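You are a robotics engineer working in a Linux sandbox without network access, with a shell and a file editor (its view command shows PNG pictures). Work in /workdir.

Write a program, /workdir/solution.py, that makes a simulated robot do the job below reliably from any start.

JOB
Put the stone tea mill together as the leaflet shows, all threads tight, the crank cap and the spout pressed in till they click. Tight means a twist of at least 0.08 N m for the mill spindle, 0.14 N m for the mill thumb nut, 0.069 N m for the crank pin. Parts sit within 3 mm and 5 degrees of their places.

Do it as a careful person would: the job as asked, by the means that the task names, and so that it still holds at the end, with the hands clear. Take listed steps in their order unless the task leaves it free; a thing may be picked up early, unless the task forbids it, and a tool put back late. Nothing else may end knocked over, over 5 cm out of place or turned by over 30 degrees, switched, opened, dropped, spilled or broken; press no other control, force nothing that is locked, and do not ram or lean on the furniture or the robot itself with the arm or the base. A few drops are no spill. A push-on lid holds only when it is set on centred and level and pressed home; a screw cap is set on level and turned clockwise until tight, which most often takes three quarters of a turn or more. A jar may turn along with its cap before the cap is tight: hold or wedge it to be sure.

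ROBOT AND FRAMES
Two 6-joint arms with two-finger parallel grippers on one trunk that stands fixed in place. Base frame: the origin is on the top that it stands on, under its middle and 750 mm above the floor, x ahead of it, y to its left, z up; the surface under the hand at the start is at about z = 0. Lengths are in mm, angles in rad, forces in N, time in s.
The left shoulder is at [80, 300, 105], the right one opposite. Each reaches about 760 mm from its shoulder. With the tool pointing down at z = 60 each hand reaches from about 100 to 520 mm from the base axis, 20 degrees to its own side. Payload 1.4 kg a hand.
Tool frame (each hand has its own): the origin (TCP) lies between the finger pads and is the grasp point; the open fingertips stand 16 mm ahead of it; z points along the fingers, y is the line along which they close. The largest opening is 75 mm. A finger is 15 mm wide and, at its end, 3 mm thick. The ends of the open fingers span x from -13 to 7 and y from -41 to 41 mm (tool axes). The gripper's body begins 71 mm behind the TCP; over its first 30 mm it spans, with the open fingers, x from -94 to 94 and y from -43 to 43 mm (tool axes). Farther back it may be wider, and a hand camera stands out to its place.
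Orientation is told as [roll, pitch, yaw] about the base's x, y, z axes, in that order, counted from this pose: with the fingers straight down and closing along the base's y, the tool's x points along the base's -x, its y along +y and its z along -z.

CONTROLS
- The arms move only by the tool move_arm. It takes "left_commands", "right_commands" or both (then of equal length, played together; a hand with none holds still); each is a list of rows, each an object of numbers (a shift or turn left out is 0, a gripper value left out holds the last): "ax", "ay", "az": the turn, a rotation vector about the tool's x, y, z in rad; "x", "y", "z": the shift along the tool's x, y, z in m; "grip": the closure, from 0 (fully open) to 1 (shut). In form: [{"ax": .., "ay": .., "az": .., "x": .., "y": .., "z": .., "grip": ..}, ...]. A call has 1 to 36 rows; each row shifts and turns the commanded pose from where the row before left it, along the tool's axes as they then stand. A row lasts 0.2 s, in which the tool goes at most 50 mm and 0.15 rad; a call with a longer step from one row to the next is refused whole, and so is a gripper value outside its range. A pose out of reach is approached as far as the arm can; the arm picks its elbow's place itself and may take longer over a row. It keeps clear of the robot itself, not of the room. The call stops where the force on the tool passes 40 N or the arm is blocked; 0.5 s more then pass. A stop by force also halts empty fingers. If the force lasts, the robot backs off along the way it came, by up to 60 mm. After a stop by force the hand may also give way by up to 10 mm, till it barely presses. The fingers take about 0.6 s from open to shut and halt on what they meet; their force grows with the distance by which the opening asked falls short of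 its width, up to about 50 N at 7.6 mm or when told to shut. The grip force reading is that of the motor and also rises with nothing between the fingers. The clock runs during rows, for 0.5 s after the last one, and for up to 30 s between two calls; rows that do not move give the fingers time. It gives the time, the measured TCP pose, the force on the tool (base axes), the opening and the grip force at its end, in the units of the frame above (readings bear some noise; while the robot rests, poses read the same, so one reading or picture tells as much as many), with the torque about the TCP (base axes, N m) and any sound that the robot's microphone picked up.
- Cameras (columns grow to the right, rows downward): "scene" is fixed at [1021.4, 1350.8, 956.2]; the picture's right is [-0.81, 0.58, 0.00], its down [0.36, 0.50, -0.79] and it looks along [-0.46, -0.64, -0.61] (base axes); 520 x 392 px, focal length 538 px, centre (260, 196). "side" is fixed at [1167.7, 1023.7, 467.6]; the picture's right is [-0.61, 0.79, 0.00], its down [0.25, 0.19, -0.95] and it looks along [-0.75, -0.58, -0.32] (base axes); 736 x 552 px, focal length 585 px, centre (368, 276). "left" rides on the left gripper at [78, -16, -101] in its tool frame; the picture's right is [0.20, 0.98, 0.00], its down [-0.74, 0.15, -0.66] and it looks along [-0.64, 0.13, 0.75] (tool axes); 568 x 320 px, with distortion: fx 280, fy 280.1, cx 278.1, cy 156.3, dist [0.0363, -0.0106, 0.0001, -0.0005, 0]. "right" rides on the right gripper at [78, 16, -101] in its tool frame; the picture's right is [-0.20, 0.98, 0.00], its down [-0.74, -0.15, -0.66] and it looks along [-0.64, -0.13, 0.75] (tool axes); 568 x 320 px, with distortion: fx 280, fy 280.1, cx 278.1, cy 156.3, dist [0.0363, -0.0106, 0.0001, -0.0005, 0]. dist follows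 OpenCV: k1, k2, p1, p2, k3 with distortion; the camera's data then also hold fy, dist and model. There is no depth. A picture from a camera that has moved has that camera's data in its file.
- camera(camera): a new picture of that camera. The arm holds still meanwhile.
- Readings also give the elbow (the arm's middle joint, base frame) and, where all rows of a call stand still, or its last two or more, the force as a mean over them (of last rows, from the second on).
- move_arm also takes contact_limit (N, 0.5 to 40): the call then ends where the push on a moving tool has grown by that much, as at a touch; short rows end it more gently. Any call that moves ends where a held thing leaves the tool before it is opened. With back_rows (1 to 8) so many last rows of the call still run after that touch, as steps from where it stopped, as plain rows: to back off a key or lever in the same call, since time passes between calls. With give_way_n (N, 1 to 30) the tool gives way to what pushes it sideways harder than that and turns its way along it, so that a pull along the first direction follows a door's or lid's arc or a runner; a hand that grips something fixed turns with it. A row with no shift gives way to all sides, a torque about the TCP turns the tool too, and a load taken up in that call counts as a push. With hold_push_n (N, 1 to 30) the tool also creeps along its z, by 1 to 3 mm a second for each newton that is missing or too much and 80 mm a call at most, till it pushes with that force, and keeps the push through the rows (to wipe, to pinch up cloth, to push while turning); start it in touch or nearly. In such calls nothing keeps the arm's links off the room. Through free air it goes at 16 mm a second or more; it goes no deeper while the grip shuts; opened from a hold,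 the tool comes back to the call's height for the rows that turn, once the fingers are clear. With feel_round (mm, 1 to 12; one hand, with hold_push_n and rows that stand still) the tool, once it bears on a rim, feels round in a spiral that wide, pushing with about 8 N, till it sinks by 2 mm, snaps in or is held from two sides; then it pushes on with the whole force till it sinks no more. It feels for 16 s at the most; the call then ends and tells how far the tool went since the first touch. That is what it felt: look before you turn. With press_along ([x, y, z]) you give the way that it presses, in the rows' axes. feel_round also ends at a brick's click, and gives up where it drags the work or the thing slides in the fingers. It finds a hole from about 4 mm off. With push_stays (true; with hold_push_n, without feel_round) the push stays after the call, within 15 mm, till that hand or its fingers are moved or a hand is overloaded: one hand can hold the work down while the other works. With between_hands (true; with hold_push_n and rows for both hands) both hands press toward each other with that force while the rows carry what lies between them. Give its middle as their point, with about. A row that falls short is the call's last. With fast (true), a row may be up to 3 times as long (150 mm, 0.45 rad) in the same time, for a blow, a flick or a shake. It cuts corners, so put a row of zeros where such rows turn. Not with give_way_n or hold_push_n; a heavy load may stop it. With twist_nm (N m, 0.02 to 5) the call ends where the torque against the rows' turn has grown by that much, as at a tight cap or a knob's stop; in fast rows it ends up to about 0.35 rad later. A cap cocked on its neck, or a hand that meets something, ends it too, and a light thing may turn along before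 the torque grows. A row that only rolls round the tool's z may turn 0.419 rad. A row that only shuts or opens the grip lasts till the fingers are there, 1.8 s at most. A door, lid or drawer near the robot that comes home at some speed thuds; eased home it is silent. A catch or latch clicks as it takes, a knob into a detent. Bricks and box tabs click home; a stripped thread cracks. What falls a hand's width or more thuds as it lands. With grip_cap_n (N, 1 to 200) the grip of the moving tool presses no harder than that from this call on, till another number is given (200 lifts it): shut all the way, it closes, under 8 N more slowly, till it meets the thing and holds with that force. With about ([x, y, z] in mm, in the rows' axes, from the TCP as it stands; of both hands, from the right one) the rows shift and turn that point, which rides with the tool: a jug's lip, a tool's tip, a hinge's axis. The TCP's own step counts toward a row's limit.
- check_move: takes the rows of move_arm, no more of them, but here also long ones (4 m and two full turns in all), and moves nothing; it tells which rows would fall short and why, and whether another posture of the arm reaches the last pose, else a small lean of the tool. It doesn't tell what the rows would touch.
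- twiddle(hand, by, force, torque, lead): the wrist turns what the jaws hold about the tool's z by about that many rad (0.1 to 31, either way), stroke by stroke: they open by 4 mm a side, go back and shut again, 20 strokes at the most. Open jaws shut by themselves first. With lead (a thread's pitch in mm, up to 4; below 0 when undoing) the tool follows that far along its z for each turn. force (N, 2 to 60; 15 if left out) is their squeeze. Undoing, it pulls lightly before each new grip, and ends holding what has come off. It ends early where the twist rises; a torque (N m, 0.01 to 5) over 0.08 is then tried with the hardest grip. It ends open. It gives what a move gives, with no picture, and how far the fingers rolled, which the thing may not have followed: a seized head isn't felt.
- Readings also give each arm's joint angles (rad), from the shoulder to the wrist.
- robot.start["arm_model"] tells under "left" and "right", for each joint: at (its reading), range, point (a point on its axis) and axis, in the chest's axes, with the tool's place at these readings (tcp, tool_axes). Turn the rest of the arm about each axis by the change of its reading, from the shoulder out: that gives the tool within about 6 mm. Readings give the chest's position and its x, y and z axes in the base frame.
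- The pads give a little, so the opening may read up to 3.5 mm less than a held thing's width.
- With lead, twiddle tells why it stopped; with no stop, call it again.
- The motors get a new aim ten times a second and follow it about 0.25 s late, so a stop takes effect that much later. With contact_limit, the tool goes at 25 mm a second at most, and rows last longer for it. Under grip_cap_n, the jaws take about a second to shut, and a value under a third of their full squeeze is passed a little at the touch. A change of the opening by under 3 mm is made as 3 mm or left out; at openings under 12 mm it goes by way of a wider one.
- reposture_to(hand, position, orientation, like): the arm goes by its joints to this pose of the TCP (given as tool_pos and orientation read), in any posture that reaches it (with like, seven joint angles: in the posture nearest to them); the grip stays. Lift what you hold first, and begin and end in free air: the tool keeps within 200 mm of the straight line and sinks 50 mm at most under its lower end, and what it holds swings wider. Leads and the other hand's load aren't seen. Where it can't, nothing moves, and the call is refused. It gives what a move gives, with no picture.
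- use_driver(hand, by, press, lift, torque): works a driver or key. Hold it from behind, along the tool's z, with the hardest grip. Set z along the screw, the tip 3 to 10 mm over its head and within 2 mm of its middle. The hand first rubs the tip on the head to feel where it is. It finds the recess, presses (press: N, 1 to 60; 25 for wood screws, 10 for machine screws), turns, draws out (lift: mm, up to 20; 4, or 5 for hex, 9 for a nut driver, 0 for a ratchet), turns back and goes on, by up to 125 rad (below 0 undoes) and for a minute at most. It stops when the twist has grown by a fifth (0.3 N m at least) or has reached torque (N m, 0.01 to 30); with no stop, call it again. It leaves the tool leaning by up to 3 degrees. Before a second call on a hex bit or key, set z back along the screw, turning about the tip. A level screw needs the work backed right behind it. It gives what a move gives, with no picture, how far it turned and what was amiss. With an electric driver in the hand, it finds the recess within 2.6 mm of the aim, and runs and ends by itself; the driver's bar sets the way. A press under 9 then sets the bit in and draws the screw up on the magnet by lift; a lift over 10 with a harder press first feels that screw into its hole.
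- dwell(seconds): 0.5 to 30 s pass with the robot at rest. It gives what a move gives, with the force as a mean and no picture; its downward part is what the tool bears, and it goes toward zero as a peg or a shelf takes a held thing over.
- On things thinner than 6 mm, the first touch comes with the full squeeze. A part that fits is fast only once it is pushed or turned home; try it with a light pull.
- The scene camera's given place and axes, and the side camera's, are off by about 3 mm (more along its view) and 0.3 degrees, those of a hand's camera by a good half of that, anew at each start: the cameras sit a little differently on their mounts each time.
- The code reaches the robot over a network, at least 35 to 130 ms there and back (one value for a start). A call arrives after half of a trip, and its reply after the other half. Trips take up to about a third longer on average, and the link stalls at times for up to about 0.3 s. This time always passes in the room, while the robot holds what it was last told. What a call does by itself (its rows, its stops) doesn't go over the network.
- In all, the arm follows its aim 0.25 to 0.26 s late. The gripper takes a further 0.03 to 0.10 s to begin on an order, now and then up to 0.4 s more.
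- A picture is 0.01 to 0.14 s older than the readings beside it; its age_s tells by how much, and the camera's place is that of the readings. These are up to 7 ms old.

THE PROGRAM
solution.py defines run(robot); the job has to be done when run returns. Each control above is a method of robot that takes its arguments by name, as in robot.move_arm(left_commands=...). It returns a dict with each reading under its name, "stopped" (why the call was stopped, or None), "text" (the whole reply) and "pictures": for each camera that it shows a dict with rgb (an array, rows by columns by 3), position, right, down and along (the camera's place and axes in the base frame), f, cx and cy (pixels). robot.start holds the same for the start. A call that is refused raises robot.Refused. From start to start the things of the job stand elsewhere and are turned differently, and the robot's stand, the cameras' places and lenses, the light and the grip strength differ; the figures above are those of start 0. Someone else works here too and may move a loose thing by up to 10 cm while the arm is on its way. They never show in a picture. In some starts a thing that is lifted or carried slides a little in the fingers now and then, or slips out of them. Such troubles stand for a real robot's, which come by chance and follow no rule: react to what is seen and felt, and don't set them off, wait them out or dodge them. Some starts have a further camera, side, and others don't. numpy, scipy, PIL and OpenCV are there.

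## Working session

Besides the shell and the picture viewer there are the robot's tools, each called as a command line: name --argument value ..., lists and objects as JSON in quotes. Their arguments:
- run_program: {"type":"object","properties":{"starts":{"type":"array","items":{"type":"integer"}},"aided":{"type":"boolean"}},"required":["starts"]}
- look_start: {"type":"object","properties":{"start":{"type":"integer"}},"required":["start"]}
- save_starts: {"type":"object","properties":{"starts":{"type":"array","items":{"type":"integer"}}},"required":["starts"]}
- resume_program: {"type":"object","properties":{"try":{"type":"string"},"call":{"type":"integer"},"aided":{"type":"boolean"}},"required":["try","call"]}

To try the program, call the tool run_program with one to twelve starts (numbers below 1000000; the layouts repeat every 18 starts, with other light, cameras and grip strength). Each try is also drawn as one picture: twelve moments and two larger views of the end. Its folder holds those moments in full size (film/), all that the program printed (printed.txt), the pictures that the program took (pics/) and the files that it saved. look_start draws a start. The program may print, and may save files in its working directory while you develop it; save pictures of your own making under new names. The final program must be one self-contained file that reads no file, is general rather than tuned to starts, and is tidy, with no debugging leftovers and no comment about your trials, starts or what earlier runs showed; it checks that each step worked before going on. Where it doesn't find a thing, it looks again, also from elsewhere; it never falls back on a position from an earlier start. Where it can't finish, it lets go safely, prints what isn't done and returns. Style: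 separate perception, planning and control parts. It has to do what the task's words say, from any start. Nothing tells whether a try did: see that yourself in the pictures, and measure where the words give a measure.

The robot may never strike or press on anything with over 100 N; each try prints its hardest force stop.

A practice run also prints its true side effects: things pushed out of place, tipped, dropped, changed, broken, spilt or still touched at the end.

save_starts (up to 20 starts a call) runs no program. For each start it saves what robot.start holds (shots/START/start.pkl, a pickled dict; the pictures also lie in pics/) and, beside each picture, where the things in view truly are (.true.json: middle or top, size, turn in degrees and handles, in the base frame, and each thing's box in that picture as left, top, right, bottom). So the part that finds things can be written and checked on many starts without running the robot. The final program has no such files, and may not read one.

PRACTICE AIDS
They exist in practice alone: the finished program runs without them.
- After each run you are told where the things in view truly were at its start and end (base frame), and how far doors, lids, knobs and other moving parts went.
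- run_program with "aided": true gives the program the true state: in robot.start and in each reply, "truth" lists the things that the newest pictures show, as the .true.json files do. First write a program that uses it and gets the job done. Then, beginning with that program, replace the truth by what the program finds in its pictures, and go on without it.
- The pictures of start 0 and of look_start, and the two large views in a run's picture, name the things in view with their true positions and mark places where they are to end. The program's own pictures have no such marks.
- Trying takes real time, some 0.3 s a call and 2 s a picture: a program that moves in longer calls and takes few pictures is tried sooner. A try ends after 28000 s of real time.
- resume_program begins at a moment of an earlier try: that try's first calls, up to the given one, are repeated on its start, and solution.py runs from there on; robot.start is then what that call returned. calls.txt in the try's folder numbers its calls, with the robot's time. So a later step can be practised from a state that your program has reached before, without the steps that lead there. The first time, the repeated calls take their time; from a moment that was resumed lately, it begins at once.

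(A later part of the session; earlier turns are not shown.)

```bash
cd /workdir && cat src/25_kinematics.py src/40_planning.py
```

```text
class Kinematics:
    """One arm's joints: a turn about the vertical, three pitch joints, the wrist's yaw and the roll."""

    def __init__(self, start, side):
        model = start["arm_model"][side]
        used = [i for i, axis in enumerate(model["axis"]) if np.linalg.norm(axis) > 0.5]
        chest = np.array(start["chest position"], float)
        self.rest = np.array(model["at"], float)[used]
        self.low, self.high = np.array(model["range"], float)[used].T
        self.points = np.array(model["point"], float)[used] + chest
        self.axes = unit(np.array(model["axis"], float)[used])
        self.tool = pose(Rotation.from_matrix(np.array(model["tool_axes"]).T).as_matrix(), model["tcp"] + chest)
        self.base = self.points[0, :2]
        self.level = np.r_[0, self.rest[1:4], np.pi / 2, 0]
        self.level[3] -= turn_vector(self.forward(self.level)[0][:3, :3] @ DOWN)[1]
        tool, points, axes = self.forward(self.level)
        self.signs = np.sign(axes[range(6), (2, 1, 1, 1, 0, 2)])
        wrist = np.array([points[5, 0], points[5, 1], points[4, 2]])
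        self.wrist = carry(inverse(tool), wrist)
        plane = [complex(p[0] - self.base[0], p[2]) for p in (*points[1:4], wrist)]
        self.shoulder, self.links = plane[0], np.diff(plane)

    def forward(self, angles):
        """The tool's pose, and a point on each joint's axis with its direction."""
        frame, points, axes = np.eye(4), [], []
        for point, axis, swing in zip(self.points, self.axes, turn(self.axes * (angles - self.rest)[:, None])):
            points.append(carry(frame, point))
            axes.append(frame[:3, :3] @ axis)
            frame = frame @ pose(swing, point - swing @ point)
        return frame @ self.tool, np.array(points), np.array(axes)

    def solve(self, tools):
        """The joint angles for one pose or many, and how far the elbow is from its limits (below 0: beyond)."""
        x, y, z = np.moveaxis(tools[..., :3, :3] @ self.wrist + tools[..., :3, 3] - (*self.base, 0), -1, 0)
        heading = np.arctan2(y, x)
        m, cos, sin = tools[..., :3, :3] @ DOWN, np.cos(heading)[..., None], np.sin(heading)[..., None]
        ahead, aside = cos * m[..., 0, :] + sin * m[..., 1, :], cos * m[..., 1, :] - sin * m[..., 0, :]
        pitch, yaw = np.arctan2(ahead[..., 2], m[..., 2, 2]), -np.arcsin(np.clip(aside[..., 2], -1, 1))
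        roll = np.arctan2(aside[..., 0], aside[..., 1])
        upper, fore, neck = self.links
        span = np.hypot(x, y) + 1j * z - neck * np.exp(-1j * pitch) - self.shoulder
        cosine = (abs(span) ** 2 - abs(upper) ** 2 - abs(fore) ** 2) / (2 * abs(upper) * abs(fore))
        elbow = np.angle(fore / upper) + np.arccos(np.clip(cosine, -1, 1))
        shoulder = -np.angle(span / (upper + fore * np.exp(-1j * elbow)))
        swings = np.stack([heading, shoulder, elbow, pitch - shoulder - elbow, yaw, roll], -1)
        return self.level + self.signs * swings, 3 * (1 - abs(cosine))

    def margin(self, angles):
        return np.minimum(angles - self.low, self.high - angles).min(-1)

    def spheres(self, angles):
        """The room that the links take up at each row of angles, as x, y, z and radius."""
        swings = (angles - self.level) * self.signs
        bends = np.exp(-1j * np.cumsum(swings[:, 1:4], axis=1))
        joints = self.shoulder + np.c_[np.zeros(len(angles)), np.cumsum(self.links * bends, axis=1)]
        shares = np.linspace(0.25, 1, 4)
        plane = np.hstack([joints[:, [k]] + shares * (joints[:, [k + 1]] - joints[:, [k]]) for k in range(3)])
        return np.stack([self.base[0] + plane.real * np.cos(swings[:, :1]),
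                         self.base[1] + plane.real * np.sin(swings[:, :1]), plane.imag, 0 * plane.imag + 50], -1)
# ======================================================================================================
# Planning
# ======================================================================================================

@dataclass(frozen=True)
class Step:
    """One step of the leaflet. The heights clear, mouth and rest count from the part's seat."""

    name: str
    host: str           # what the part goes on
    seat: tuple         # its place in the host's frame
    width: float        # across the fingers
    tip: float          # the fingertips stay so far above its foot
    clear: float        # from this height it comes straight down
    mouth: float        # here the close fit begins
    rest: float = 0.0   # here it stops when only set on
    force: float = 35.0
    prepare: str = ""   # what is done before it is fetched
    finish: str = ""    # what is done once it is set on
    weight: float = 0.0
    out: float = 0.0    # it comes down so far out from the mill's axis, and is then pushed in
    snug: bool = False  # it falls off unless it is pressed on while held


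STEPS = (
    Step("mill spindle", "mill base", (0, 0, 100), 13.7, 18, 30, 10.2, 6, 45, finish="screw"),
    Step("brass sleeve", "mill spindle", (0, 0, 0), 21.5, 16, 72, 45),
    Step("runner stone", "mill spindle", (0, 0, 0), 42.6, 33, 72, 40, force=200, finish="align", weight=5.9),
    Step("mill thumb nut", "mill spindle", (0, 0, 47.5), 26, 2.5, 31, 11.8, 6.5, 35, finish="screw"),
    Step("crank pin", "crank", (-80.6, 0, 26), 11.8, 28, 28, 9, 6, 38, finish="screw"),
    Step("crank grip", "crank pin", (0, 0, 12.3), 23.6, 20, 66, 44),
    Step("crank cap", "crank pin", (0, 0, 56.8), 19.6, 3, 28, 8.3, 1, 200, finish="press", snug=True),
    Step("copper hopper", "runner stone", (0, 0, 31.6), 60, 29, 45, 14.5, force=25, prepare="align"),
    Step("hopper lid", "copper hopper", (0, 0, 43.3), 19.6, 18, 25, 7, force=25),
    Step("powder bowl", "mill base", (124, 0, 12), 58, 17, 64, 5.5, force=30, prepare="swing"),
    Step("powder sieve", "powder bowl", (0, 0, 27.5), 58, 7.5, 25, 6, force=25),
    Step(SPOUT, "mill base", (81.3, 0, 65.3), 22, 1.5, 24, 14.3, 1, 30, "swing", "press", out=2.5),
)
RUNNER, LID, BOWL, SIEVE, LAST = STEPS[2], *STEPS[8:]

PAD, TIP = np.array([-2.5, 0.0, 6.0]), np.array([1.0, 0.0, 15.2])
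POLE = [(0, 0, 25, 58)] + [(12 - 0.3 * z, 0, z, 36) for z in range(75, 650, 45)]
LEANS = np.arange(5, 56, 10) * DEG
AZIMUTHS = np.arange(-180, 180, 15) * DEG
LEAST_ROOM, LEAST_MARGIN, BARRED = 3.0, 0.05, 15.0
PIVOT, CORNER = shift(x=-85), np.array([150.0, 82.0, 7.0])


def hold(tip, lean):
    """The tool's pose in a part's frame, leaning over from -x, with the fingertips at the height tip."""
    height = tip + 9.2 * np.cos(lean) + (8.8 if lean > 0 else 1.8) * abs(np.sin(lean))
    return pose(turn((0, -lean, 0)) @ DOWN, (0, 0, height)) @ shift(*-PAD)


def spins(angles):
    return np.array([upright(yaw=angle) for angle in angles])


def pointing(ways):
    """The tool's poses with its shut fingertips on the origin, for each azimuth, lean and lean to the side."""
    return np.array([upright(yaw=azimuth) @ pose(turn((side, 0, 0)) @ turn((0, -lean, 0)) @ DOWN) @ shift(*-TIP)
                     for azimuth, lean, side in ways])


def opening(step):
    return min(step.width + 24, FULL_GAP)


def release(step):
    return min(step.width + 14, FULL_GAP)


def arm_pose(arm, heading, radius, height, lean):
    """A tool's pose in the plane of the arm; the heading counts away from the robot's middle."""
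    side = np.sign(arm.kinematics.base[1])
    return upright(*arm.kinematics.base, 0, side * heading) @ pose(turn((0, -lean, 0)) @ DOWN, (radius, 0, height))


def rest_pose(arm):
    return arm_pose(arm, 20 * DEG, 290, 330, 50 * DEG)


def lookouts(arm):
    """Poses high over the table from which the hand's camera looks down."""
    poses = []
    for place in ((230, 250, 22 * DEG), (280, 280, 30 * DEG), (280, 340, 42 * DEG), (280, 400, 55 * DEG),
                  (350, 400, 55 * DEG)):
        angles = arm.kinematics.solve(arm_pose(arm, 0, *place))[0]
        for wrist in itertools.product((-45, -25, 0, 25, 45), (-105, -80, -50, 0, 50, 80, 105)):
            poses.append(arm.kinematics.forward(angles + np.r_[0, 0, 0, 0, wrist] * DEG)[0])
    base = shift(*arm.kinematics.base)
    headings = spins(np.arange(-75, 76, 15) * DEG)[:, None]
    return (base @ headings @ inverse(base) @ np.array(poses)).reshape(-1, 4, 4)


def table_points(arms, step=30):
    """Points spread over the table where an arm reaches."""
    x, y = np.mgrid[-20:700:step, -950:951:step].reshape(2, -1)
    radius = np.min([np.hypot(x - arm.kinematics.base[0], y - arm.kinematics.base[1]) for arm in arms], 0)
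    return np.c_[x, y, 0 * x + 20.0][(radius > 100) & (radius < 620) & (np.hypot(x, y) > 80)]


class Room:
    """What one arm has to keep clear of while the other rests. What it carries counts as part of the hand."""

    def __init__(self, scene, arm, other, ignore=()):
        self.arm = arm
        things = [thing for thing in scene.known if thing not in ignore]
        self.load = [carry(inverse(arm.pose) @ thing.pose, thing.corners) for thing in things
                     if thing.rides_on(arm.tool)]
        self.solids = [(thing.shape, inverse(thing.pose), carry(thing.pose, thing.middle), thing.size)
                       for thing in things if not thing.rides_on(arm.tool)]
        hand, parked = hand_spheres(FULL_GAP, other.mount), rest_pose(other)
        hand = hand[hand[:, 3] > 10]
        self.robot = np.vstack([POLE, other.kinematics.spheres(other.kinematics.solve(parked[None])[0])[0],
                                np.c_[carry(parked, hand[:, :3]), hand[:, 3] + 10],
                                [(*parked[:3, 3], 60), (*other.kinematics.base, 60, 80)]])
        self.stand = np.array([(*arm.kinematics.base, z, 60) for z in (20, 70, 120)])

    def judge(self, tools, gap, carried=False):
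        """For each pose: the room left round hand and arm (mm), and the joints' margin (rad)."""
        angles, margin = self.arm.tool.angles_for(tools)
        room, reached = np.zeros(len(tools)), np.flatnonzero(margin > -0.1)
        hand = hand_spheres(gap, self.arm.mount)
        hand = np.vstack([hand] + [np.c_[corners, np.zeros(len(corners))] for corners in self.load * carried])
        points = hand[:, :3] @ tools[reached, :3, :3].transpose(0, 2, 1) + tools[reached, None, :3, 3]
        links = self.arm.kinematics.spheres(angles[reached])
        points = np.concatenate([points, links[..., :3]], 1)
        radii = np.broadcast_to(np.r_[hand[:, 3], np.full(links.shape[1], 50.0)], points.shape[:2])
        free = points[..., 2] - radii
        for shape, to_local, middle, size in self.solids:
            near = np.nonzero(((points - middle) ** 2).sum(-1) < (size + radii + 30) ** 2)
            if len(near[0]):
                local = carry(to_local, points[near])
                free[near] = np.minimum(free[near], np.min([s.distance(local) for s in shape], 0) - radii[near])
        bulk = np.flatnonzero(hand[:, 3] > 10)
        for spheres, own in ((self.robot, np.r_[bulk, len(hand):points.shape[1]]), (self.stand, bulk)):
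            apart = np.linalg.norm(points[:, own, None] - spheres[:, :3], axis=-1) - spheres[:, 3]
            free[:, own] = np.minimum(free[:, own], apart.min(-1) - radii[:, own])
        room[reached] = free.min(1)
        return room, margin

    def cost(self, tools, gap, offsets, pressing=False):
        """How awkward each pose is, together with those that lie by the offsets above it and behind it. A hand
        that presses needs play in the wrist, which bends under the load."""
        shape, tools = tools.shape[:-2], tools.reshape(-1, 4, 4)
        cost, fit = np.full(len(tools), np.inf), np.arange(len(tools))
        least = np.full((2, len(tools)), np.inf)
        for rise, back in offsets:
            judged = self.judge(shift(z=rise) @ tools[fit] @ shift(z=-back), gap)
            least[:, fit] = np.minimum(least[:, fit], judged)
            fit = np.flatnonzero((least[0] >= LEAST_ROOM) & (least[1] >= LEAST_MARGIN))
        angles = self.arm.tool.angles_for(tools[fit])[0]
        cost[fit] = (4 / np.minimum(least[0, fit], 20)) ** 2 + (0.07 / least[1, fit]) ** 2 + 0.15 * angles[:, 5] ** 2
        cost[fit] += 8 * pressing * np.maximum(angles[:, 3] + 0.35 - self.arm.kinematics.high[3], 0)
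        for failed, penalty in self.arm.failures:
            alike = (tools[:, :3, :3] * failed[:3, :3]).sum((1, 2)) > 1 + 2 * np.cos(20 * DEG)
            cost += penalty * (alike & (np.linalg.norm(tools[:, :3, 3] - failed[:3, 3], axis=1) < 40))
        return cost.reshape(shape)

    def route(self, goal, gap):
        """Ways through the joints' space to a pose, the best first, each as a list of true poses to pass."""
        start, ways = self.arm.pose, []
        for stops in itertools.product([start], self._exits(start, gap), self._exits(goal, gap), [goal]):
            angles = self.arm.tool.angles_for(np.array(stops))[0]
            ways.append((np.abs(np.diff(angles, axis=0)).max(1).sum(), stops, angles))
        tight = []
        for _, stops, angles in sorted(ways, key=lambda way: way[0]):
            tools = np.array([self.arm.kinematics.forward(a + share * (b - a))[0] for a, b in zip(angles, angles[1:])
                              for share in np.linspace(0, 1, 2 + int(np.abs(b - a).max() / 0.05))])
            drift = (start - tools[0], goal - tools[-1])
            tools += drift[0] + np.linspace(0, 1, len(tools))[:, None, None] * (drift[1] - drift[0])
            room = self.judge(tools, gap, carried=True)[0]
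            from_ends = [np.linalg.norm(tools[:, :3, 3] - tools[end, :3, 3], axis=1) for end in (0, -1)]
            wanted = np.minimum(25, np.minimum(room[0] + 0.3 * from_ends[0], room[-1] + 0.3 * from_ends[1]) - 3)
            shortfall = (wanted - room).max()
            if shortfall <= 0:
                yield stops[1:]
            elif room.min() >= min(room[0] - 1, room[-1] - 1, 8):
                tight.append((shortfall, stops[1:]))
        yield from (stops for _, stops in sorted(tight, key=lambda way: way[0]))

    def backed(self, tool, most):
        """The pose drawn back along the fingers, as far as the arm reaches."""
        options = np.array([tool @ shift(z=-back) for back in np.linspace(most, 10, 7)])
        return options[np.argmax(np.r_[self.arm.tool.angles_for(options[:-1])[1] > LEAST_MARGIN, True])]

    def _exits(self, tool, gap):
        """Poses by which to leave or to come to a pose: higher ones, tipped outward as far as the arm needs."""
        outward = unit(np.r_[tool[:2, 3] - self.arm.kinematics.base, 0])
        exits = [tool]
        for rise, out in itertools.product((70, 150, 250), (0, -100, 70)):
            place = tool[:3, 3] + rise * UP + out * outward
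            options = np.array([pose(turn(np.cross(outward, UP) * tip) @ tool[:3, :3], place)
                                for tip in np.arange(0, 0.9, 0.1)])
            room, margin = self.judge(options, gap)
            exits += list(options[(margin > LEAST_MARGIN) & (room > 10)][:1])
        return exits


@dataclass
class Transfer:
    """One carry of a part: the arm, the tool's pose in the part's frame, and where the part is put down on
    the way (None: it goes straight to its seat)."""

    cost: float
    arm: "Arm"
    grasp: np.ndarray
    stop: np.ndarray = None


class Planner:
    TAKE = ((0, 0), (0, 25), (0, 50), (30, 0))

    def __init__(self, scene, arms, finder):
        self.scene, self.arms, self.finder, self.mill = scene, arms, finder, scene["mill base"]

    def room(self, arm, *ignore):
        other, = (one for one in self.arms if one is not arm)
        return Room(self.scene, arm, other, ignore)

    def viewpoint(self, points, worths, seen, detail, active):
        """The arm and the pose whose picture adds most to how well (0 to 1) the points have been seen, and how
        well it shows each. detail is the wanted number of pixels to a millimetre."""
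        options, floor = [], 320 if self.scene["leaflet"].lost else 0
        for arm in self.arms:
            tools = lookouts(arm)
            room, margin = self.room(arm).judge(tools, FULL_GAP, carried=True)
            tools = tools[(room > 35) & (margin > 0.1) & (tools[:, 2, 3] > floor)]
            cameras = tools @ arm.mount
            quality = np.array([arm.lens.sharpness(camera, points) for camera in cameras]).clip(0, detail) / detail
            way = np.abs(arm.tool.angles_for(tools)[0] - arm.tool.angles).max(1) + 4 * (active not in (arm, None))
            effort = 1 + way / 12 + sum(penalty * (np.linalg.norm(tools[:, :3, 3] - failed[:3, 3], axis=1) < 130)
                                        for failed, penalty in arm.failures) / 3
            for k in np.argsort(-np.maximum(quality - seen, 0) @ worths / effort)[:12]:
                shown = quality[k] * self.scene.open_to(cameras[k, :3, 3], points)
                options.append((np.maximum(shown - seen, 0) @ worths / effort[k], arm, tools[k], shown))
        return max(options, key=lambda option: option[0])[1:]

    def close_up(self, places, active):
        """The arm and the pose from which to see the first of some things well, and the others if possible.
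        Each is given with the pose at which it is looked for."""
        clouds = [carry(frame, thing.outline) for thing, frame in places]
        worths = np.concatenate([np.full(len(cloud), (0.25 if number else 1) / len(cloud))
                                 for number, cloud in enumerate(clouds)])
        return self.viewpoint(np.vstack(clouds), worths, 0, 1.4, active)[:2]

    def seat(self, step):
        place = self.scene[step.host].pose @ shift(*step.seat)
        return upright(*place[:3, 3], yaw_of(self.mill.pose))

    def _favour(self, arm):
        """The arm on the far side from the mill is less welcome."""
        return 0.5 * (arm.kinematics.base[1] * self.mill.pose[1, 3] < 0)

    @staticmethod
    def _holds(step):
        """The tool's poses in a part's frame, and their demerits."""
        if step.name != SPOUT:
            return np.array([hold(step.tip, lean) for lean in LEANS]), (LEANS - 20 * DEG) ** 2
        ways = list(itertools.product((-15, 0, 17, 22, 27), (0, np.pi), np.arange(-35, 36, 5) * DEG))
        return (np.array([upright(along, yaw=yaw) @ hold(step.tip, lean) for along, yaw, lean in ways]),
                np.array([0.04 * abs(along - 17) + lean ** 2 for along, _, lean in ways]))

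    @staticmethod
    def _turns(step):
        """The turns about its own axis with which a part may be taken, and their demerits. The spout may be
        taken tipped sideways, with the hand raised so that the lower finger stays clear."""
        if step.name != SPOUT:
            return spins(AZIMUTHS), 0 * AZIMUTHS
        tips = np.arange(-15, 16, 5) * DEG
        return (np.array([shift(z=25 * abs(np.sin(tip)) + 9 * np.cos(tip)) @ nudge([0, 0, 0, tip, 0, 0])
                          @ shift(z=-9) for tip in tips]), 100 * tips ** 2)

    @staticmethod
    def _landings(step):
        return spins([0] if step.name == SPOUT else AZIMUTHS)

    def _landing_costs(self, room, step, holds):
        offsets = ((0, 0), (step.clear / 3, 0), (step.clear, 0), (0, 25))
        return room.cost(self.seat(step) @ self._landings(step) @ holds[:, None], release(step), offsets, step.snug)

    def landing(self, step, arm):
        """The best turn over its seat for the part as the arm holds it; None if there is none."""
        costs = self._landing_costs(self.room(arm), step, inverse(self.scene[step.name].local)[None])[0]
        costs += 0.15 * np.abs(AZIMUTHS) if step is RUNNER else 0
        return self._landings(step)[costs.argmin()] if costs.min() < BARRED else None

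    def transfer(self, step):
        """The best way to take a part to its seat or, failing that, to a spot from where there is one."""
        thing = self.scene[step.name]
        holds, demerits = self._holds(step)
        turns, doubts = self._turns(step)
        rooms = [self.room(arm, thing) for arm in self.arms]
        takes = np.array([room.cost(thing.pose @ turns @ holds[:, None], opening(step), self.TAKE) for room in rooms])
        sets = np.array([self._landing_costs(room, step, holds) + self._favour(room.arm) for room in rooms])
        takes, sets = takes + demerits[:, None] + doubts, sets + demerits[:, None]
        total = takes[..., None] + sets[:, :, None]
        if step is RUNNER:
            total += 0.15 * np.abs(wrap(AZIMUTHS[:, None] - AZIMUTHS))
        a, h, t, _ = np.unravel_index(total.argmin(), total.shape)
        options = [Transfer(total.min(), self.arms[a], turns[t] @ holds[h])]
        if total.min() > sets.min() + 2.5:
            options += itertools.islice(self._relays(step, rooms, turns, takes, sets.min(2)), 6)
        best = min(options, key=lambda option: option.cost)
        if not np.isfinite(best.cost):
            raise Trouble(f"no arm can bring the {step.name} to its place")
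        return best

    def free_spots(self, thing):
        """Places on the table with room for a thing, the soundest and nearest to the mill first."""
        spots = table_points(self.arms, 35) * (1, 1, 0)
        radius = np.min([np.linalg.norm(spots[:, :2] - arm.kinematics.base, axis=1) for arm in self.arms], 0)
        spots = spots[(radius > 190) & (radius < 400) & (spots[:, 0] > 120)]
        spots = spots[self.finder.on_table(spots)]
        for other in self.scene.known:
            if other not in self.scene.family(thing) and not other.rides_on(Tool):
                spots = spots[other.distance(spots + 10 * UP) > thing.size + 25]
        distance = np.linalg.norm(spots - self.mill.pose[:3, 3], axis=1)
        return spots[np.argsort(distance + 4000 * self.finder.flaws(spots))]

    def _relays(self, step, rooms, turns, takes, sets):
        """Carries that leave a part on the table, placed so that a second one reaches its seat."""
        holds, firsts = self._holds(step)[0], takes.min(2)
        useful = np.isfinite(firsts) & (firsts <= np.sort(firsts, None)[:16].max())
        useful |= np.isfinite(sets) & (sets <= np.sort(sets, None)[:6].max())
        for spot in self.free_spots(self.scene[step.name]) if np.isfinite(firsts.min() + sets.min()) else ():
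            stops = shift(*spot) @ spins(AZIMUTHS)
            costs = np.full((*useful.shape, len(stops)), np.inf)
            for room, cost, some in zip(rooms, costs, useful):
                cost[some] = room.cost(stops @ holds[some][:, None], opening(step), self.TAKE)
            second = (costs + sets[..., None]).min((0, 1))
            total = firsts[..., None] + costs + (second if step.name == SPOUT else second.min())
            a, h, s = np.unravel_index(total.argmin(), total.shape)
            if np.isfinite(total.min()):
                spin = turns[takes[a, h].argmin()]
                yield Transfer(total.min() + 1, self.arms[a], spin @ holds[h], stops[s] @ inverse(spin))

    def put_aside(self, step, arm):
        """A pose on the table to which the arm can bring the part that it holds."""
        thing, room = self.scene[step.name], self.room(arm)
        stops = np.array([shift(*spot) for spot in self.free_spots(thing)])[:, None] @ spins(AZIMUTHS)
        costs = room.cost(stops @ inverse(thing.local), opening(step), self.TAKE)
        costs += 0.05 * np.arange(len(stops))[:, None]
        if not np.isfinite(costs.min()):
            raise Trouble(f"there is no room to put the {thing.name} down")
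        return stops[np.unravel_index(costs.argmin(), costs.shape)]

    def poke(self, step):
        """The arm and the pose in which its shut fingertips stand on top of a part that is to be pressed in.
        On the spout they lie across both walls."""
        thing, options = self.scene[step.name], []
        point, azimuths = (0, 0, 16), AZIMUTHS
        if step.name == SPOUT:
            point, azimuths = (-3, 0, 12), np.array([-110, -100, -90, -80, -70, 70, 80, 90, 100, 110]) * DEG
        ways = list(itertools.product(azimuths, np.arange(5, 41, 5) * DEG, np.arange(-30, 31, 10) * DEG))
        demerits = np.array([3 * (lean - 20 * DEG) ** 2 + 3 * side ** 2 for _, lean, side in ways])
        tools = shift(*point) @ pointing(ways)
        for arm in self.arms:
            costs = self.room(arm, thing).cost(self.seat(step) @ tools, 0, ((4, 0), (20, 0), (20, 25)), True) + demerits
            options.append((costs.min() + self._favour(arm), arm, tools[costs.argmin()]))
        cost, arm, tool = min(options, key=lambda option: option[0])
        if not np.isfinite(cost):
            raise Trouble(f"no arm can press on the {thing.name}")
        return arm, tool

    @contextmanager
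    def _swung(self, angle):
        """Suppose the mill turned about its back."""
        before = self.scene.state
        self.mill.loosen(np.zeros(6), self.mill.local @ PIVOT, np.r_[0, 0, 0, 0, 0, angle])
        yield
        self.scene.state = before

    def swing(self):
        """By how much the mill has to be turned for a hand to bring the spout to its seat with ease."""
        scene, mill, options = self.scene, self.mill, [(np.inf, 0.0)]
        holds, demerits = self._holds(LAST)
        for angle in np.arange(-45, 46, 3) * DEG:
            with self._swung(angle):
                others = [thing for thing in scene.found if not thing.parent and thing is not mill]
                gaps = np.array([min(one.distance(carry(another.pose, another.outline)).min()
                                     for one, another in itertools.permutations((mill, other))) for other in others])
                for step in (BOWL, SIEVE):
                    scene[step.name].put(scene[step.host], shift(*step.seat), np.zeros(6))
                cost = min((self._landing_costs(self.room(arm, scene[SPOUT]), LAST, holds)[:, 0] + demerits).min()
                           for arm in self.arms)
            if abs(angle) > DEG:
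                cost += 1.5 + 4 * abs(angle) + 0.1 * np.maximum(15 - gaps, 0).sum()
            options += [(cost, angle)] * bool(np.isfinite(cost))
        return min(options)[1]

    def shove(self, angle):
        """The arm that turns the mill by this angle with its shut fingers, and the tool's pose in the mill's
        frame, with the fingertips against the board's side at its front. They have to meet it first, or the
        fingers would ride up its edge."""
        ways = list(itertools.product(AZIMUTHS, np.arange(-5, 46, 10) * DEG, np.arange(-40, 41, 10) * DEG))
        tools, way = pointing(ways), np.sign(angle)
        hand = hand_spheres(0, self.arms[0].mount)
        points = hand[hand[:, 3] <= 0, :3] @ tools[:, :3, :3].transpose(0, 2, 1) + tools[:, None, :3, 3]
        low, high = (np.where((points[..., 2] > a) & (points[..., 2] < b), way * points[..., 1], -99).max(1)
                     for a, b in ((-9, 4), (8, 20)))
        demerits = np.where(high < low - 1, [(lean - 15 * DEG) ** 2 + side ** 2 for _, lean, side in ways], np.inf)
        tools = np.array([shift(CORNER[0], -way * (CORNER[1] + reach), CORNER[2]) for reach in low]) @ tools
        options = []
        for arm in self.arms:
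            near = shift(y=-16 * way) @ tools
            costs = demerits + self.room(arm).cost(self.mill.pose @ near, 0, ((0, 0), (20, 0), (20, 30)), True)
            for share in (0.5, 1):
                with self._swung(share * angle):
                    costs += self.room(arm).cost(self.mill.pose @ near, 0, ((0, 0), (20, 0)), True)
            options.append((costs.min(), arm, tools[costs.argmin()]))
        cost, arm, tool = min(options, key=lambda option: option[0])
        if not np.isfinite(cost):
            raise Trouble("no arm can turn the mill")
        return arm, tool

    def strokes(self, step):
        """The best way to turn a seated part: the arm, the lean, and the least and greatest azimuth."""
        thing, options = self.scene[step.name], []
        for arm in self.arms:
            room, place = self.room(arm, thing), thing.pose[:3, 3]
            x, y = place[:2] - arm.kinematics.base
            azimuths = np.arctan2(y, x) + np.arange(-95, 96, 5) * DEG
            for lean in np.arange(10, 51, 5) * DEG:
                tools = shift(*place) @ spins(azimuths) @ hold(step.tip, lean)
                fit = room.cost(tools, step.width + 18, ((0, 0), (-step.rest / 2, 0), (8, 0))) < BARRED
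                fit &= np.isfinite(room.cost(tools[[len(tools) // 2]], step.width + 18, ((0, 35),)))
                ends = np.flatnonzero(np.diff(np.r_[0, fit, 0])).reshape(-1, 2)
                bias = -1.4 * self._favour(arm) - 2 * lean
                options += [(azimuths[b - 1] - azimuths[a] + bias, arm, lean, azimuths[a + 1], azimuths[b - 2])
                            for a, b in ends if b - a > 8]
        if not options:
            raise Trouble(f"no arm can turn the {step.name}")
        return max(options, key=lambda option: option[0])[1:]
```

```bash
cd /workdir && cat src/30_perception.py
```

```text
# ======================================================================================================
# Perception
# ======================================================================================================

class Filter:
    """One Gaussian over all that is uncertain: the arms' errors, the cameras' mounts, the things' poses."""

    def __init__(self):
        self.mean, self.cov = np.zeros(0), np.zeros((0, 0))

    def add(self, sigmas):
        block = slice(len(self.mean), len(self.mean) + len(sigmas))
        self.mean, self.cov = np.pad(self.mean, (0, len(sigmas))), np.pad(self.cov, (0, len(sigmas)))
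        self.renew(block, sigmas)
        return block

    def renew(self, block, sigmas, rows=None):
        """Start a block anew, as the given combination of the present errors plus noise."""
        rows = np.zeros((len(sigmas), len(self.mean))) if rows is None else rows
        shared = rows @ self.cov
        self.mean[block] = 0
        self.cov[block, :], self.cov[:, block] = shared, shared.T
        self.cov[block, block] = shared @ rows.T + np.diag(np.square(sigmas))

    def loosen(self, block, sigmas, keep=1.0):
        """Let a block fade by the factor keep and take on noise."""
        keep = np.broadcast_to(keep, len(sigmas))
        self.mean[block] *= keep
        self.cov[block, :] *= keep[:, None]
        self.cov[:, block] *= keep
        self.cov[block, block] += np.diag(np.square(sigmas))


def spread(across, along, tilt, yaw):
    """The sigmas of a pose's six errors."""
    return np.array([across, across, along, tilt, tilt, yaw], float)


class Frame:
    """Something with an uncertain pose, which rides on its parent (None: the table)."""

    def __init__(self, estimate):
        self.estimate, self.block = estimate, estimate.add(np.zeros(6))
        self.parent, self.nominal = None, None

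    @property
    def local(self):
        return self.nominal @ nudge(self.estimate.mean[self.block])

    @property
    def pose(self):
        return self.local if self.parent is None else self.parent.pose @ self.local

    def slopes(self):
        """How the pose moves with each entry of the filter, as twists about the base's origin."""
        rows = np.zeros((6, len(self.estimate.mean))) if self.parent is None else self.parent.slopes()
        rows[:, self.block] += adjoint(self.pose)
        return rows

    def put(self, parent, local, sigmas):
        self.parent, self.nominal = parent, rigid(local)
        self.estimate.renew(self.block, sigmas)

    def hand_to(self, parent, sigmas):
        """Ride on another parent from now on, keeping what is known."""
        here, rows = self.pose, self.slopes() - (0 if parent is None else parent.slopes())
        self.parent, self.nominal = parent, rigid(here if parent is None else inverse(parent.pose) @ here)
        self.estimate.renew(self.block, sigmas, adjoint(inverse(here)) @ rows)

    def loosen(self, sigmas, about=None, twist=None):
        """Allow for a chance move, and make a guessed one, along the own axes or those of a frame given in
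        the parent's."""
        about = np.eye(4) if about is None else inverse(self.local) @ about
        root = adjoint(about) * sigmas
        self.estimate.cov[self.block, self.block] += root @ root.T
        if twist is not None:
            self.nominal = rigid(self.local @ about @ nudge(twist) @ inverse(about))
            self.estimate.mean[self.block] = 0

    def rides_on(self, other):
        """Whether it rides on another frame, or on any of a class of them."""
        return (other in (self.parent, type(self.parent))
                or isinstance(self.parent, Frame) and self.parent.rides_on(other))


class Thing(Frame):
    """A rigid thing. One that is lost keeps its last pose, as an obstacle, until it is found again. Its haunts
    are the places on other things that are made for it, as pairs of a thing and a pose on it."""

    LOST, SIGHTED, SURE = range(3)

    def __init__(self, estimate, name, shape):
        super().__init__(estimate)
        self.name, self.shape, self.trust = name, shape, Thing.LOST
        self.handled, self.haunts = False, []
        self.corners = np.vstack([solid.corners for solid in shape])
        self.middle, self.size = ball_round(self.corners)
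        self.outline = self.corners[ConvexHull(self.corners).vertices]

    @property
    def known(self):
        return self.nominal is not None and (not isinstance(self.parent, Thing) or self.parent.known)

    @property
    def lost(self):
        return self.trust == Thing.LOST or isinstance(self.parent, Thing) and self.parent.lost

    def distance(self, points):
        """How far each point lies outside the thing."""
        local = carry(inverse(self.pose), points)
        return np.min([solid.distance(local) for solid in self.shape], 0)


class Tool:
    """Where a hand truly is: its reading, put right by the joints' offsets, sag and play, and the stand."""

    PLAY = np.array([0.002, 0.0015, 0.0015, 0.0015, 0.002, 0.003])
    parent = None

    def __init__(self, estimate, kinematics, reading):
        self.estimate, self.kinematics = estimate, kinematics
        self.stand = estimate.add(spread(5, 5, 0.008, 0.008))
        self.joints = estimate.add([0.03] * 6 + [0.02] * 3 + [0.006] * 3)
        self.play = estimate.add(self.PLAY)
        self.reading, self.angles = reading, kinematics.solve(reading)[0]
        self.load = 0.0

    def read(self, reading):
        angles = self.kinematics.solve(reading)[0]
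        keep = 0.95 * np.exp(-np.abs(angles - self.angles) / 0.04)
        self.estimate.loosen(self.play, self.PLAY * np.sqrt(1 - keep ** 2), keep)
        self.reading, self.angles = reading, angles

    def _layout(self, angles):
        """The joints' twists, and how each joint's error follows from the filter's entries."""
        tool, points, axes = self.kinematics.forward(angles)
        levers = np.cross(tool[:3, 3] - points, -UP)
        sag = np.diag((levers * axes).sum(1) / 400)[:, 1:4]
        return tool, np.c_[np.cross(points, axes), axes].T, np.c_[np.eye(6), sag, sag * self.load]

    def _error(self, angles):
        tool, _, mix = self._layout(angles)
        mean = self.estimate.mean
        bent = self.kinematics.forward(angles + mix @ mean[self.joints] + mean[self.play])[0]
        base = shift(*self.kinematics.base)
        return base @ nudge(mean[self.stand]) @ inverse(base) @ bent @ inverse(tool)

    @property
    def pose(self):
        return self._error(self.angles) @ self.reading

    def slopes(self):
        _, twists, mix = self._layout(self.angles)
        rows = np.zeros((6, len(self.estimate.mean)))
        rows[:, self.stand] = adjoint(shift(*self.kinematics.base))
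        rows[:, self.joints], rows[:, self.play] = twists @ mix, twists
        return rows

    def angles_for(self, true_poses):
        """The true joint angles for many poses, and by how much their readings stay within the ranges."""
        mean, base = self.estimate.mean, shift(*self.kinematics.base)
        angles, stretch = self.kinematics.solve(base @ nudge(-mean[self.stand]) @ inverse(base) @ true_poses)
        readings = angles - mean[self.joints][:6] - np.r_[0, 0.7 * mean[self.joints][6:9], 0, 0]
        return angles, np.minimum(stretch, self.kinematics.margin(readings))

    def reading_for(self, true_pose, rounds=3):
        """What the readings will be when the hand is truly at this pose."""
        reading = true_pose
        for _ in range(rounds):
            reading = inverse(self._error(self.kinematics.solve(reading)[0])) @ true_pose
        return reading


def picture_pose(picture):
    axes = np.array([picture["right"], picture["down"], picture["along"]], float).T
    return pose(Rotation.from_matrix(axes).as_matrix(), picture["position"])


class View:
    """A picture with its lens, the camera's frame and the hand in front of it, if any."""

    def __init__(self, picture, camera, hand=None):
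        self.rgb = picture["rgb"]
        self.image = cv2.GaussianBlur(self.rgb.astype(np.float32), (0, 0), 0.7)
        self.size = np.array(self.rgb.shape[1::-1])
        self.focal = np.array([picture["f"], picture.get("fy", picture["f"])], float)
        self.centre = np.array([picture["cx"], picture["cy"]]) - 0.5
        self.lens = np.array(picture.get("dist", np.zeros(5)), float)
        self.camera, self.hand = camera, hand
        self._gradients = {}

    @cached_property
    def clear(self):
        """Which pixels the hand leaves free."""
        pixels = np.mgrid[2:self.size[1]:4, 2:self.size[0]:4][::-1]
        hidden = np.zeros(pixels.shape[1:], np.uint8)
        if self.hand:
            mount = self.camera.local
            rays = self.rays(pixels.reshape(2, -1).T) @ mount[:3, :3].T
            hidden[:] = np.isfinite(cast([(self.hand, np.eye(4))], mount[:3, 3], rays)[0]).reshape(hidden.shape)
        return cv2.resize(cv2.dilate(hidden, np.ones((3, 3))), tuple(self.size), interpolation=cv2.INTER_NEAREST) == 0

    def pixels(self, camera, points):
        """Where points of the room show, with the camera at this pose."""
        return self.project((points - camera[:3, 3]) @ camera[:3, :3])

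    def covers(self, camera, points, margin=3):
        """Which points of the room lie in the picture and not behind the hand."""
        pixels = self.pixels(camera, points)
        x, y = np.moveaxis(pixels.clip(0, self.size - 1).astype(int), -1, 0)
        return ((points - camera[:3, 3]) @ camera[:3, 2] > 50) & self.inside(pixels, margin) & self.clear[y, x]

    def sharpness(self, camera, points):
        """How many pixels a level millimetre spans at each point, with the camera at this pose; 0 where unseen."""
        rays = points - camera[:3, 3]
        length = np.linalg.norm(rays, axis=1)
        steepness = np.maximum(-rays[:, 2] / length - 0.3, 0) / 0.7
        return self.focal[0] / length * np.sqrt(steepness) * self.covers(camera, points, 22)

    def gradients(self, level):
        """The colour gradients along x and y of the picture halved so many times."""
        if level not in self._gradients:
            image = self.image
            for _ in range(level):
                image = cv2.pyrDown(image)
            self._gradients[level] = [cv2.Sobel(image, cv2.CV_32F, *order, scale=1 / 8) for order in ((1, 0), (0, 1))]
        return self._gradients[level]

    def project(self, points):
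        """The pixels of points given in the camera's frame."""
        x, y = np.moveaxis(points[..., :2] / np.maximum(points[..., 2:], 1.0), -1, 0)
        k1, k2, p1, p2, k3 = self.lens
        r2 = np.minimum(x * x + y * y, 2.5)
        gain = 1 + r2 * (k1 + r2 * (k2 + r2 * k3))
        bent = x * gain + 2 * p1 * x * y + p2 * (r2 + 2 * x * x), y * gain + p1 * (r2 + 2 * y * y) + 2 * p2 * x * y
        return np.stack(bent, -1) * self.focal + self.centre

    def rays(self, pixels):
        """The directions of pixels in the camera's frame."""
        matrix = np.array([[self.focal[0], 0, self.centre[0]], [0, self.focal[1], self.centre[1]], [0, 0, 1]])
        flat = cv2.undistortPoints(np.array(pixels, float).reshape(-1, 1, 2), matrix, self.lens)[:, 0]
        return np.c_[flat, np.ones(len(flat))]

    def inside(self, pixels, margin=3):
        return ((pixels > margin) & (pixels < self.size - 1 - margin)).all(-1)

    def read(self, pixels):
        """The colours at a 2-D array of pixels."""
        pixels = pixels.astype(np.float32)
        return cv2.remap(self.image, pixels[..., 0], pixels[..., 1], cv2.INTER_LINEAR,
                         borderMode=cv2.BORDER_REPLICATE)


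def cast(bodies, eye, rays):
    """For each ray: how far it gets among the (shape, pose) bodies, the colour it meets and the body's number."""
    reach, owner = np.full(len(rays), np.inf), np.full(len(rays), -1)
    colour, squares = np.tile(np.array(TABLE, float), (len(rays), 1)), (rays ** 2).sum(1)
    for number, (shape, frame) in enumerate(bodies):
        local_eye, local_rays = carry(inverse(frame), eye), rays @ frame[:3, :3]
        for solid in shape:
            apart = solid.middle - local_eye
            near = np.flatnonzero(apart @ apart - (local_rays @ apart) ** 2 / squares < solid.size ** 2)
            if len(near):
                t, met = solid.hit(local_eye, local_rays[near])
                nearer = t < reach[near]
                near = near[nearer]
                reach[near], colour[near], owner[near] = t[nearer], met[nearer], number
    return reach, colour, owner


class Edges:
    """The points at which a shape should show edges in a view, and the step in colour expected at each."""

    def __init__(self, view, camera, shape, frame, bodies, mask=None, spacing=5.0):
        """bodies holds all that stands in the view, the shape too; mask is a body that only hides."""
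        eye, to_camera = camera[:3, 3], inverse(camera)
        step = spacing * max(np.linalg.norm(frame[:3, 3] - eye), 100) / view.focal[0]
        step = min(step, max(step / 2, max(solid.size for solid in shape) / 10))
        local_eye = carry(inverse(frame), eye)
        curves = [(*curve, solid.shiny) for solid in shape for curve in solid.curves(local_eye, step)]
        counts = [len(curve[0]) for curve in curves]
        points = carry(frame, np.vstack([curve[0] for curve in curves]))
        seen = carry(to_camera, points)
        pixels = view.project(seen)
        index = np.flatnonzero((seen[:, 2] > 20) & view.inside(pixels))
        points, pixels = points[index], pixels[index]
        tangents = np.vstack([curve[1] for curve in curves])[index] @ frame[:3, :3].T

        rays = points - eye
        length = np.linalg.norm(rays, axis=1, keepdims=True)
        across = unit(np.cross(rays, tangents))
        aside = across * 1.2 * length / view.focal[0]
        bodies = bodies + ([mask] if mask else [])
        reach, colour, owner = cast(bodies, eye, np.vstack([rays, rays + aside, rays - aside]))
        reach, colour, owner = reach.reshape(3, -1), np.sqrt(colour).reshape(3, -1, 3), owner.reshape(3, -1)
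        change = colour[1] - colour[2]
        good = (reach[0] > 1 - 2 / length[:, 0]) & (np.linalg.norm(change, axis=1) > 1)
        if mask:
            good &= (owner != len(bodies) - 1).all(0)

        normals = unit(view.project(carry(to_camera, points + 0.5 * tangents)) - pixels) @ [[0, 1], [-1, 0]]
        scale = ((view.project(carry(to_camera, points + 0.1 * across)) - pixels) * normals).sum(1)[:, None] / 0.1
        pull = across * np.abs(scale)
        self.points, self.pixels, self.normals = points[good], pixels[good], (normals * np.sign(scale))[good]
        self.slopes = np.c_[pull, np.cross(points, pull)][good]
        self.change = unit(change)[good]
        self.curve = np.repeat(np.arange(len(curves)), counts)[index][good]
        shiny = np.repeat([curve[2] for curve in curves], counts)[index]
        self.doubt = np.maximum(0.5 * shiny, 0.25 * (owner[1] != owner[2]))[good]

    def __len__(self):
        return len(self.pixels)

    def measure(self, view, sigma, offset=(0, 0)):
        """How far along its normal each edge truly lies, and how clearly it shows (0 to 1)."""
        half = np.ceil(min(2.5 * sigma + 1, 10))
        steps = np.arange(-half - 1, half + 1.01, 0.5)
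        line = (self.pixels + offset)[:, None] + steps[:, None] * self.normals[:, None]
        along = (self.normals @ [[0, 1], [-1, 0]])[:, None]
        colours = sum(view.read(line + a * along) for a in (-1.2, 0, 1.2)) / 3
        change = colours[:, 2:] - colours[:, :-2]
        agreed, size = np.einsum("nmc,nc->nm", change, self.change), np.linalg.norm(change, axis=2)
        strength = np.maximum(np.where(agreed > 0, (agreed + size) / 2, 0), size * self.doubt[:, None])
        before, middle, after = strength[:, :-2], strength[:, 1:-1], strength[:, 2:]
        peaks = np.where((middle > before) & (middle >= after) & (middle > 3), middle, 0)
        places = steps[2:-2] + 0.25 * (before - after) / np.minimum(before - 2 * middle + after, -1e-6) * (peaks > 0)
        best = np.arange(len(self)), (np.tanh(peaks / 25) / (1 + (places / (2 * sigma)) ** 2)).argmax(1)
        return places[best], np.tanh(peaks[best] / 15)

    def information(self, misses, weights):
        """The normal equations for the shape's twist; each curve may lie a little off as a whole."""
        weighted = self.slopes * weights[:, None]
        matrix, vector = weighted.T @ self.slopes, weighted.T @ misses
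        for curve in np.unique(self.curve):
            own = self.curve == curve
            total, slope = weights[own].sum() + 1 / 0.25 ** 2, weighted[own].sum(0)
            matrix -= np.outer(slope, slope) / total
            vector -= slope * (weights[own] @ misses[own]) / total
        return matrix, vector

    def scores(self, view, radius, most=120, level=0):
        """How well the edges match the (halved) picture at each shift of up to radius of its pixels."""
        gradients = view.gradients(level)
        total = np.zeros((2 * radius + 1, 2 * radius + 1), np.float32)
        chosen = np.linspace(0, len(self) - 1, min(most, len(self))).astype(int)
        for i in chosen:
            low = np.round(self.pixels[i] / 2 ** level).astype(int) - radius
            (x0, y0), (x1, y1) = np.maximum(low, 0), np.minimum(low + 2 * radius + 1, gradients[0].shape[1::-1])
            gx, gy = (g[y0:y1, x0:x1] @ self.change[i].astype(np.float32) for g in gradients)
            nx, ny = self.normals[i].tolist()
            across = nx * gx + ny * gy
            strength = np.maximum(across, -self.doubt[i] * across) - np.abs(ny * gx - nx * gy)
            total[y0 - low[1]:y1 - low[1], x0 - low[0]:x1 - low[0]] += np.tanh(np.maximum(strength, 0) / 8)
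        return total / len(chosen)


class Scene:
    """The things on the table, and their fitting to pictures."""

    FLOOR = spread(0.1, 0.1, 0.002, 0.002)

    def __init__(self):
        self.estimate = Filter()
        self.things = {name: Thing(self.estimate, name, shape) for name, shape in SHAPES.items()}
        self["crank"].put(self["runner stone"], np.eye(4), np.zeros(6))
        for name, place in PEGS.items():
            self[name].haunts.append((self["peg board"], shift(*place)))
            self[name].put(*self[name].haunts[0], spread(0.4, 0.1, 0.005, 0))
        for name in ("crank", *PEGS):
            self[name].trust = Thing.SURE

    def __getitem__(self, name):
        return self.things[name]

    @property
    def known(self):
        return [thing for thing in self.things.values() if thing.known]

    @property
    def found(self):
        return [thing for thing in self.things.values() if not thing.lost]

    def family(self, thing):
        """A thing and all that rides on it."""
        return [thing] + [other for other in self.things.values() if other.rides_on(thing) and other.trust]

    @property
    def state(self):
        frames = [(thing, thing.parent, thing.nominal, thing.trust) for thing in self.things.values()]
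        return self.estimate.mean.copy(), self.estimate.cov.copy(), frames

    @state.setter
    def state(self, state):
        self.estimate.mean, self.estimate.cov = state[0].copy(), state[1].copy()
        for thing, *values in state[2]:
            thing.parent, thing.nominal, thing.trust = values

    def in_view(self, view):
        to_camera, things = inverse(view.camera.pose), []
        slopes = view.size / 2 / view.focal
        for thing in self.found:
            seen = carry(to_camera @ thing.pose, thing.middle)
            if np.all(np.abs(seen[:2]) - slopes * seen[2] < thing.size * np.hypot(1, slopes)):
                things.append(thing)
        return things

    def open_to(self, eye, points, but=(), tolerance=25):
        """Which points no thing hides from the eye."""
        rays = points - eye
        reach = cast([(thing.shape, thing.pose) for thing in self.found if thing not in but], eye, rays)[0]
        return reach > 1 - tolerance / np.linalg.norm(rays, axis=1)

    def ground(self, places):
        """The height of what lies at each place, and which thing that is (None: the table)."""
        eye, things = 1e5 * UP, [thing for thing in self.found if not thing.rides_on(Tool)]
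        reach, _, owner = cast([(thing.shape, thing.pose) for thing in things], eye, places * (1, 1, 0) - eye)
        return eye[2] * (1 - np.minimum(reach, 1)), [(things + [None])[number] for number in owner]

    def edges(self, view, things, spacing=5.0):
        camera = view.camera.pose
        bodies = {thing: (thing.shape, thing.pose) for thing in self.in_view(view) + things}
        mask = view.hand and (view.hand, view.camera.parent.pose)
        return {thing: Edges(view, camera, *bodies[thing], list(bodies.values()), mask, spacing) for thing in things}

    def observe(self, view, things, least=0.4, near=False):
        """Fit things to a picture. Return the share of matched edges of those that showed enough of them;
        the estimate takes in only the things whose share is at least as asked. near: they lie within a few
        pixels of where they are drawn."""
        estimate, shares = self.estimate, {}
        prior = estimate.mean.copy()
        edges = {thing: e for thing, e in self.edges(view, things).items() if len(e) >= 12}
        starts = {thing: (np.zeros(2), 2.5) if near else self._first_guess(view, thing, e)
                  for thing, e in edges.items()}
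        while edges:
            cov, found = self._fit(view, edges, starts, prior)
            shares.update(found)
            worst = min(found, key=found.get)
            if found[worst] >= least:
                estimate.cov = cov
                break
            estimate.mean = prior.copy()
            del edges[worst]
        return shares

    def choose(self, view, things, guesses, least):
        """Fit things as they are, and unless that fits well also after each guess at how they moved. A fit's
        share is lessened by its guess's handicap and by how unlikely a shift it took. Keep the best fit if its
        share is at least as asked, and return that share; 1 if the picture doesn't show them."""
        before = best = self.state
        top, block = 0.0, things[0].block
        for handicap, guess in [(0, None), *guesses]:
            if top + handicap < 0.9:
                if guess:
                    guess()
                mean, cov, _ = self.state
                share = np.mean(list(self.observe(view, things, 0).values()) or [0 if guess else 1])
                moved = (self.estimate.mean - mean)[block]
                share -= handicap + 0.02 * np.clip(moved @ np.linalg.pinv(cov[block, block], 1e-9) @ moved - 4, 0, 12)
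                if share > top:
                    top, best = share, self.state
                self.state = before
        if top >= least:
            self.state = best
        return top

    def _first_guess(self, view, thing, edges):
        """A thing's likely shift in the picture, and how many pixels its edges may be off from there."""
        slopes = edges.slopes @ (thing.slopes() - view.camera.slopes())
        sigma = np.sqrt(np.percentile(((slopes @ self.estimate.cov) * slopes).sum(1), 85))
        if sigma < 2:
            return np.zeros(2), max(sigma, 0.8)
        radius = int(min(3 * sigma, 70))
        scores = cv2.GaussianBlur(edges.scores(view, radius), (0, 0), 1.0 if sigma < 8 else 1.5)
        grid = np.mgrid[-radius:radius + 1, -radius:radius + 1]
        scores *= 1 - 0.02 * (grid ** 2).sum(0) / sigma ** 2
        best = np.unravel_index(scores.argmax(), scores.shape)
        return np.array(best[::-1], float) - radius, min(1 + sigma / 5, 3.0)

    def _fit(self, view, edges, starts, prior):
        """An iterated Kalman update. It moves the mean and returns the new covariance and the shares."""
        estimate, things = self.estimate, list(edges)
        rounds = 6 if max(sigma for _, sigma in starts.values()) > 1.5 else 4
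        for step in range(rounds):
            edges = self.edges(view, things) if step else edges
            size, shares = 6 * len(things), {}
            matrix, floor, vector = np.zeros((size, size)), np.zeros((size, size)), np.zeros(size)
            for number, thing in enumerate(things):
                offset, sigma = starts[thing]
                offset, sigma = offset * (step == 0), sigma * (0.45 / sigma) ** (step / (rounds - 1))
                if len(edges[thing]) < 6:
                    shares[thing] = 0.0
                    continue
                misses, clarity = edges[thing].measure(view, sigma, offset)
                weights = clarity / (sigma ** 2 + misses ** 2)
                own = slice(6 * number, 6 * number + 6)
                matrix[own, own], vector[own] = edges[thing].information(misses + edges[thing].normals @ offset,
                                                                         weights)
                root = adjoint(thing.pose) * self.FLOOR
                floor[own, own] = root @ root.T
                shares[thing] = float(np.mean((clarity > 0) & (np.abs(misses) < 0.9)))
            camera = view.camera.slopes()
            rows = np.vstack([thing.slopes() - camera for thing in things])
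            shared = estimate.cov @ rows.T
            gain = shared @ np.linalg.inv(np.eye(size) + matrix @ (rows @ shared + floor))
            estimate.mean = prior + gain @ (vector + matrix @ rows @ (estimate.mean - prior))
        cov = estimate.cov - gain @ matrix @ shared.T
        return (cov + cov.T) / 2, shares
```

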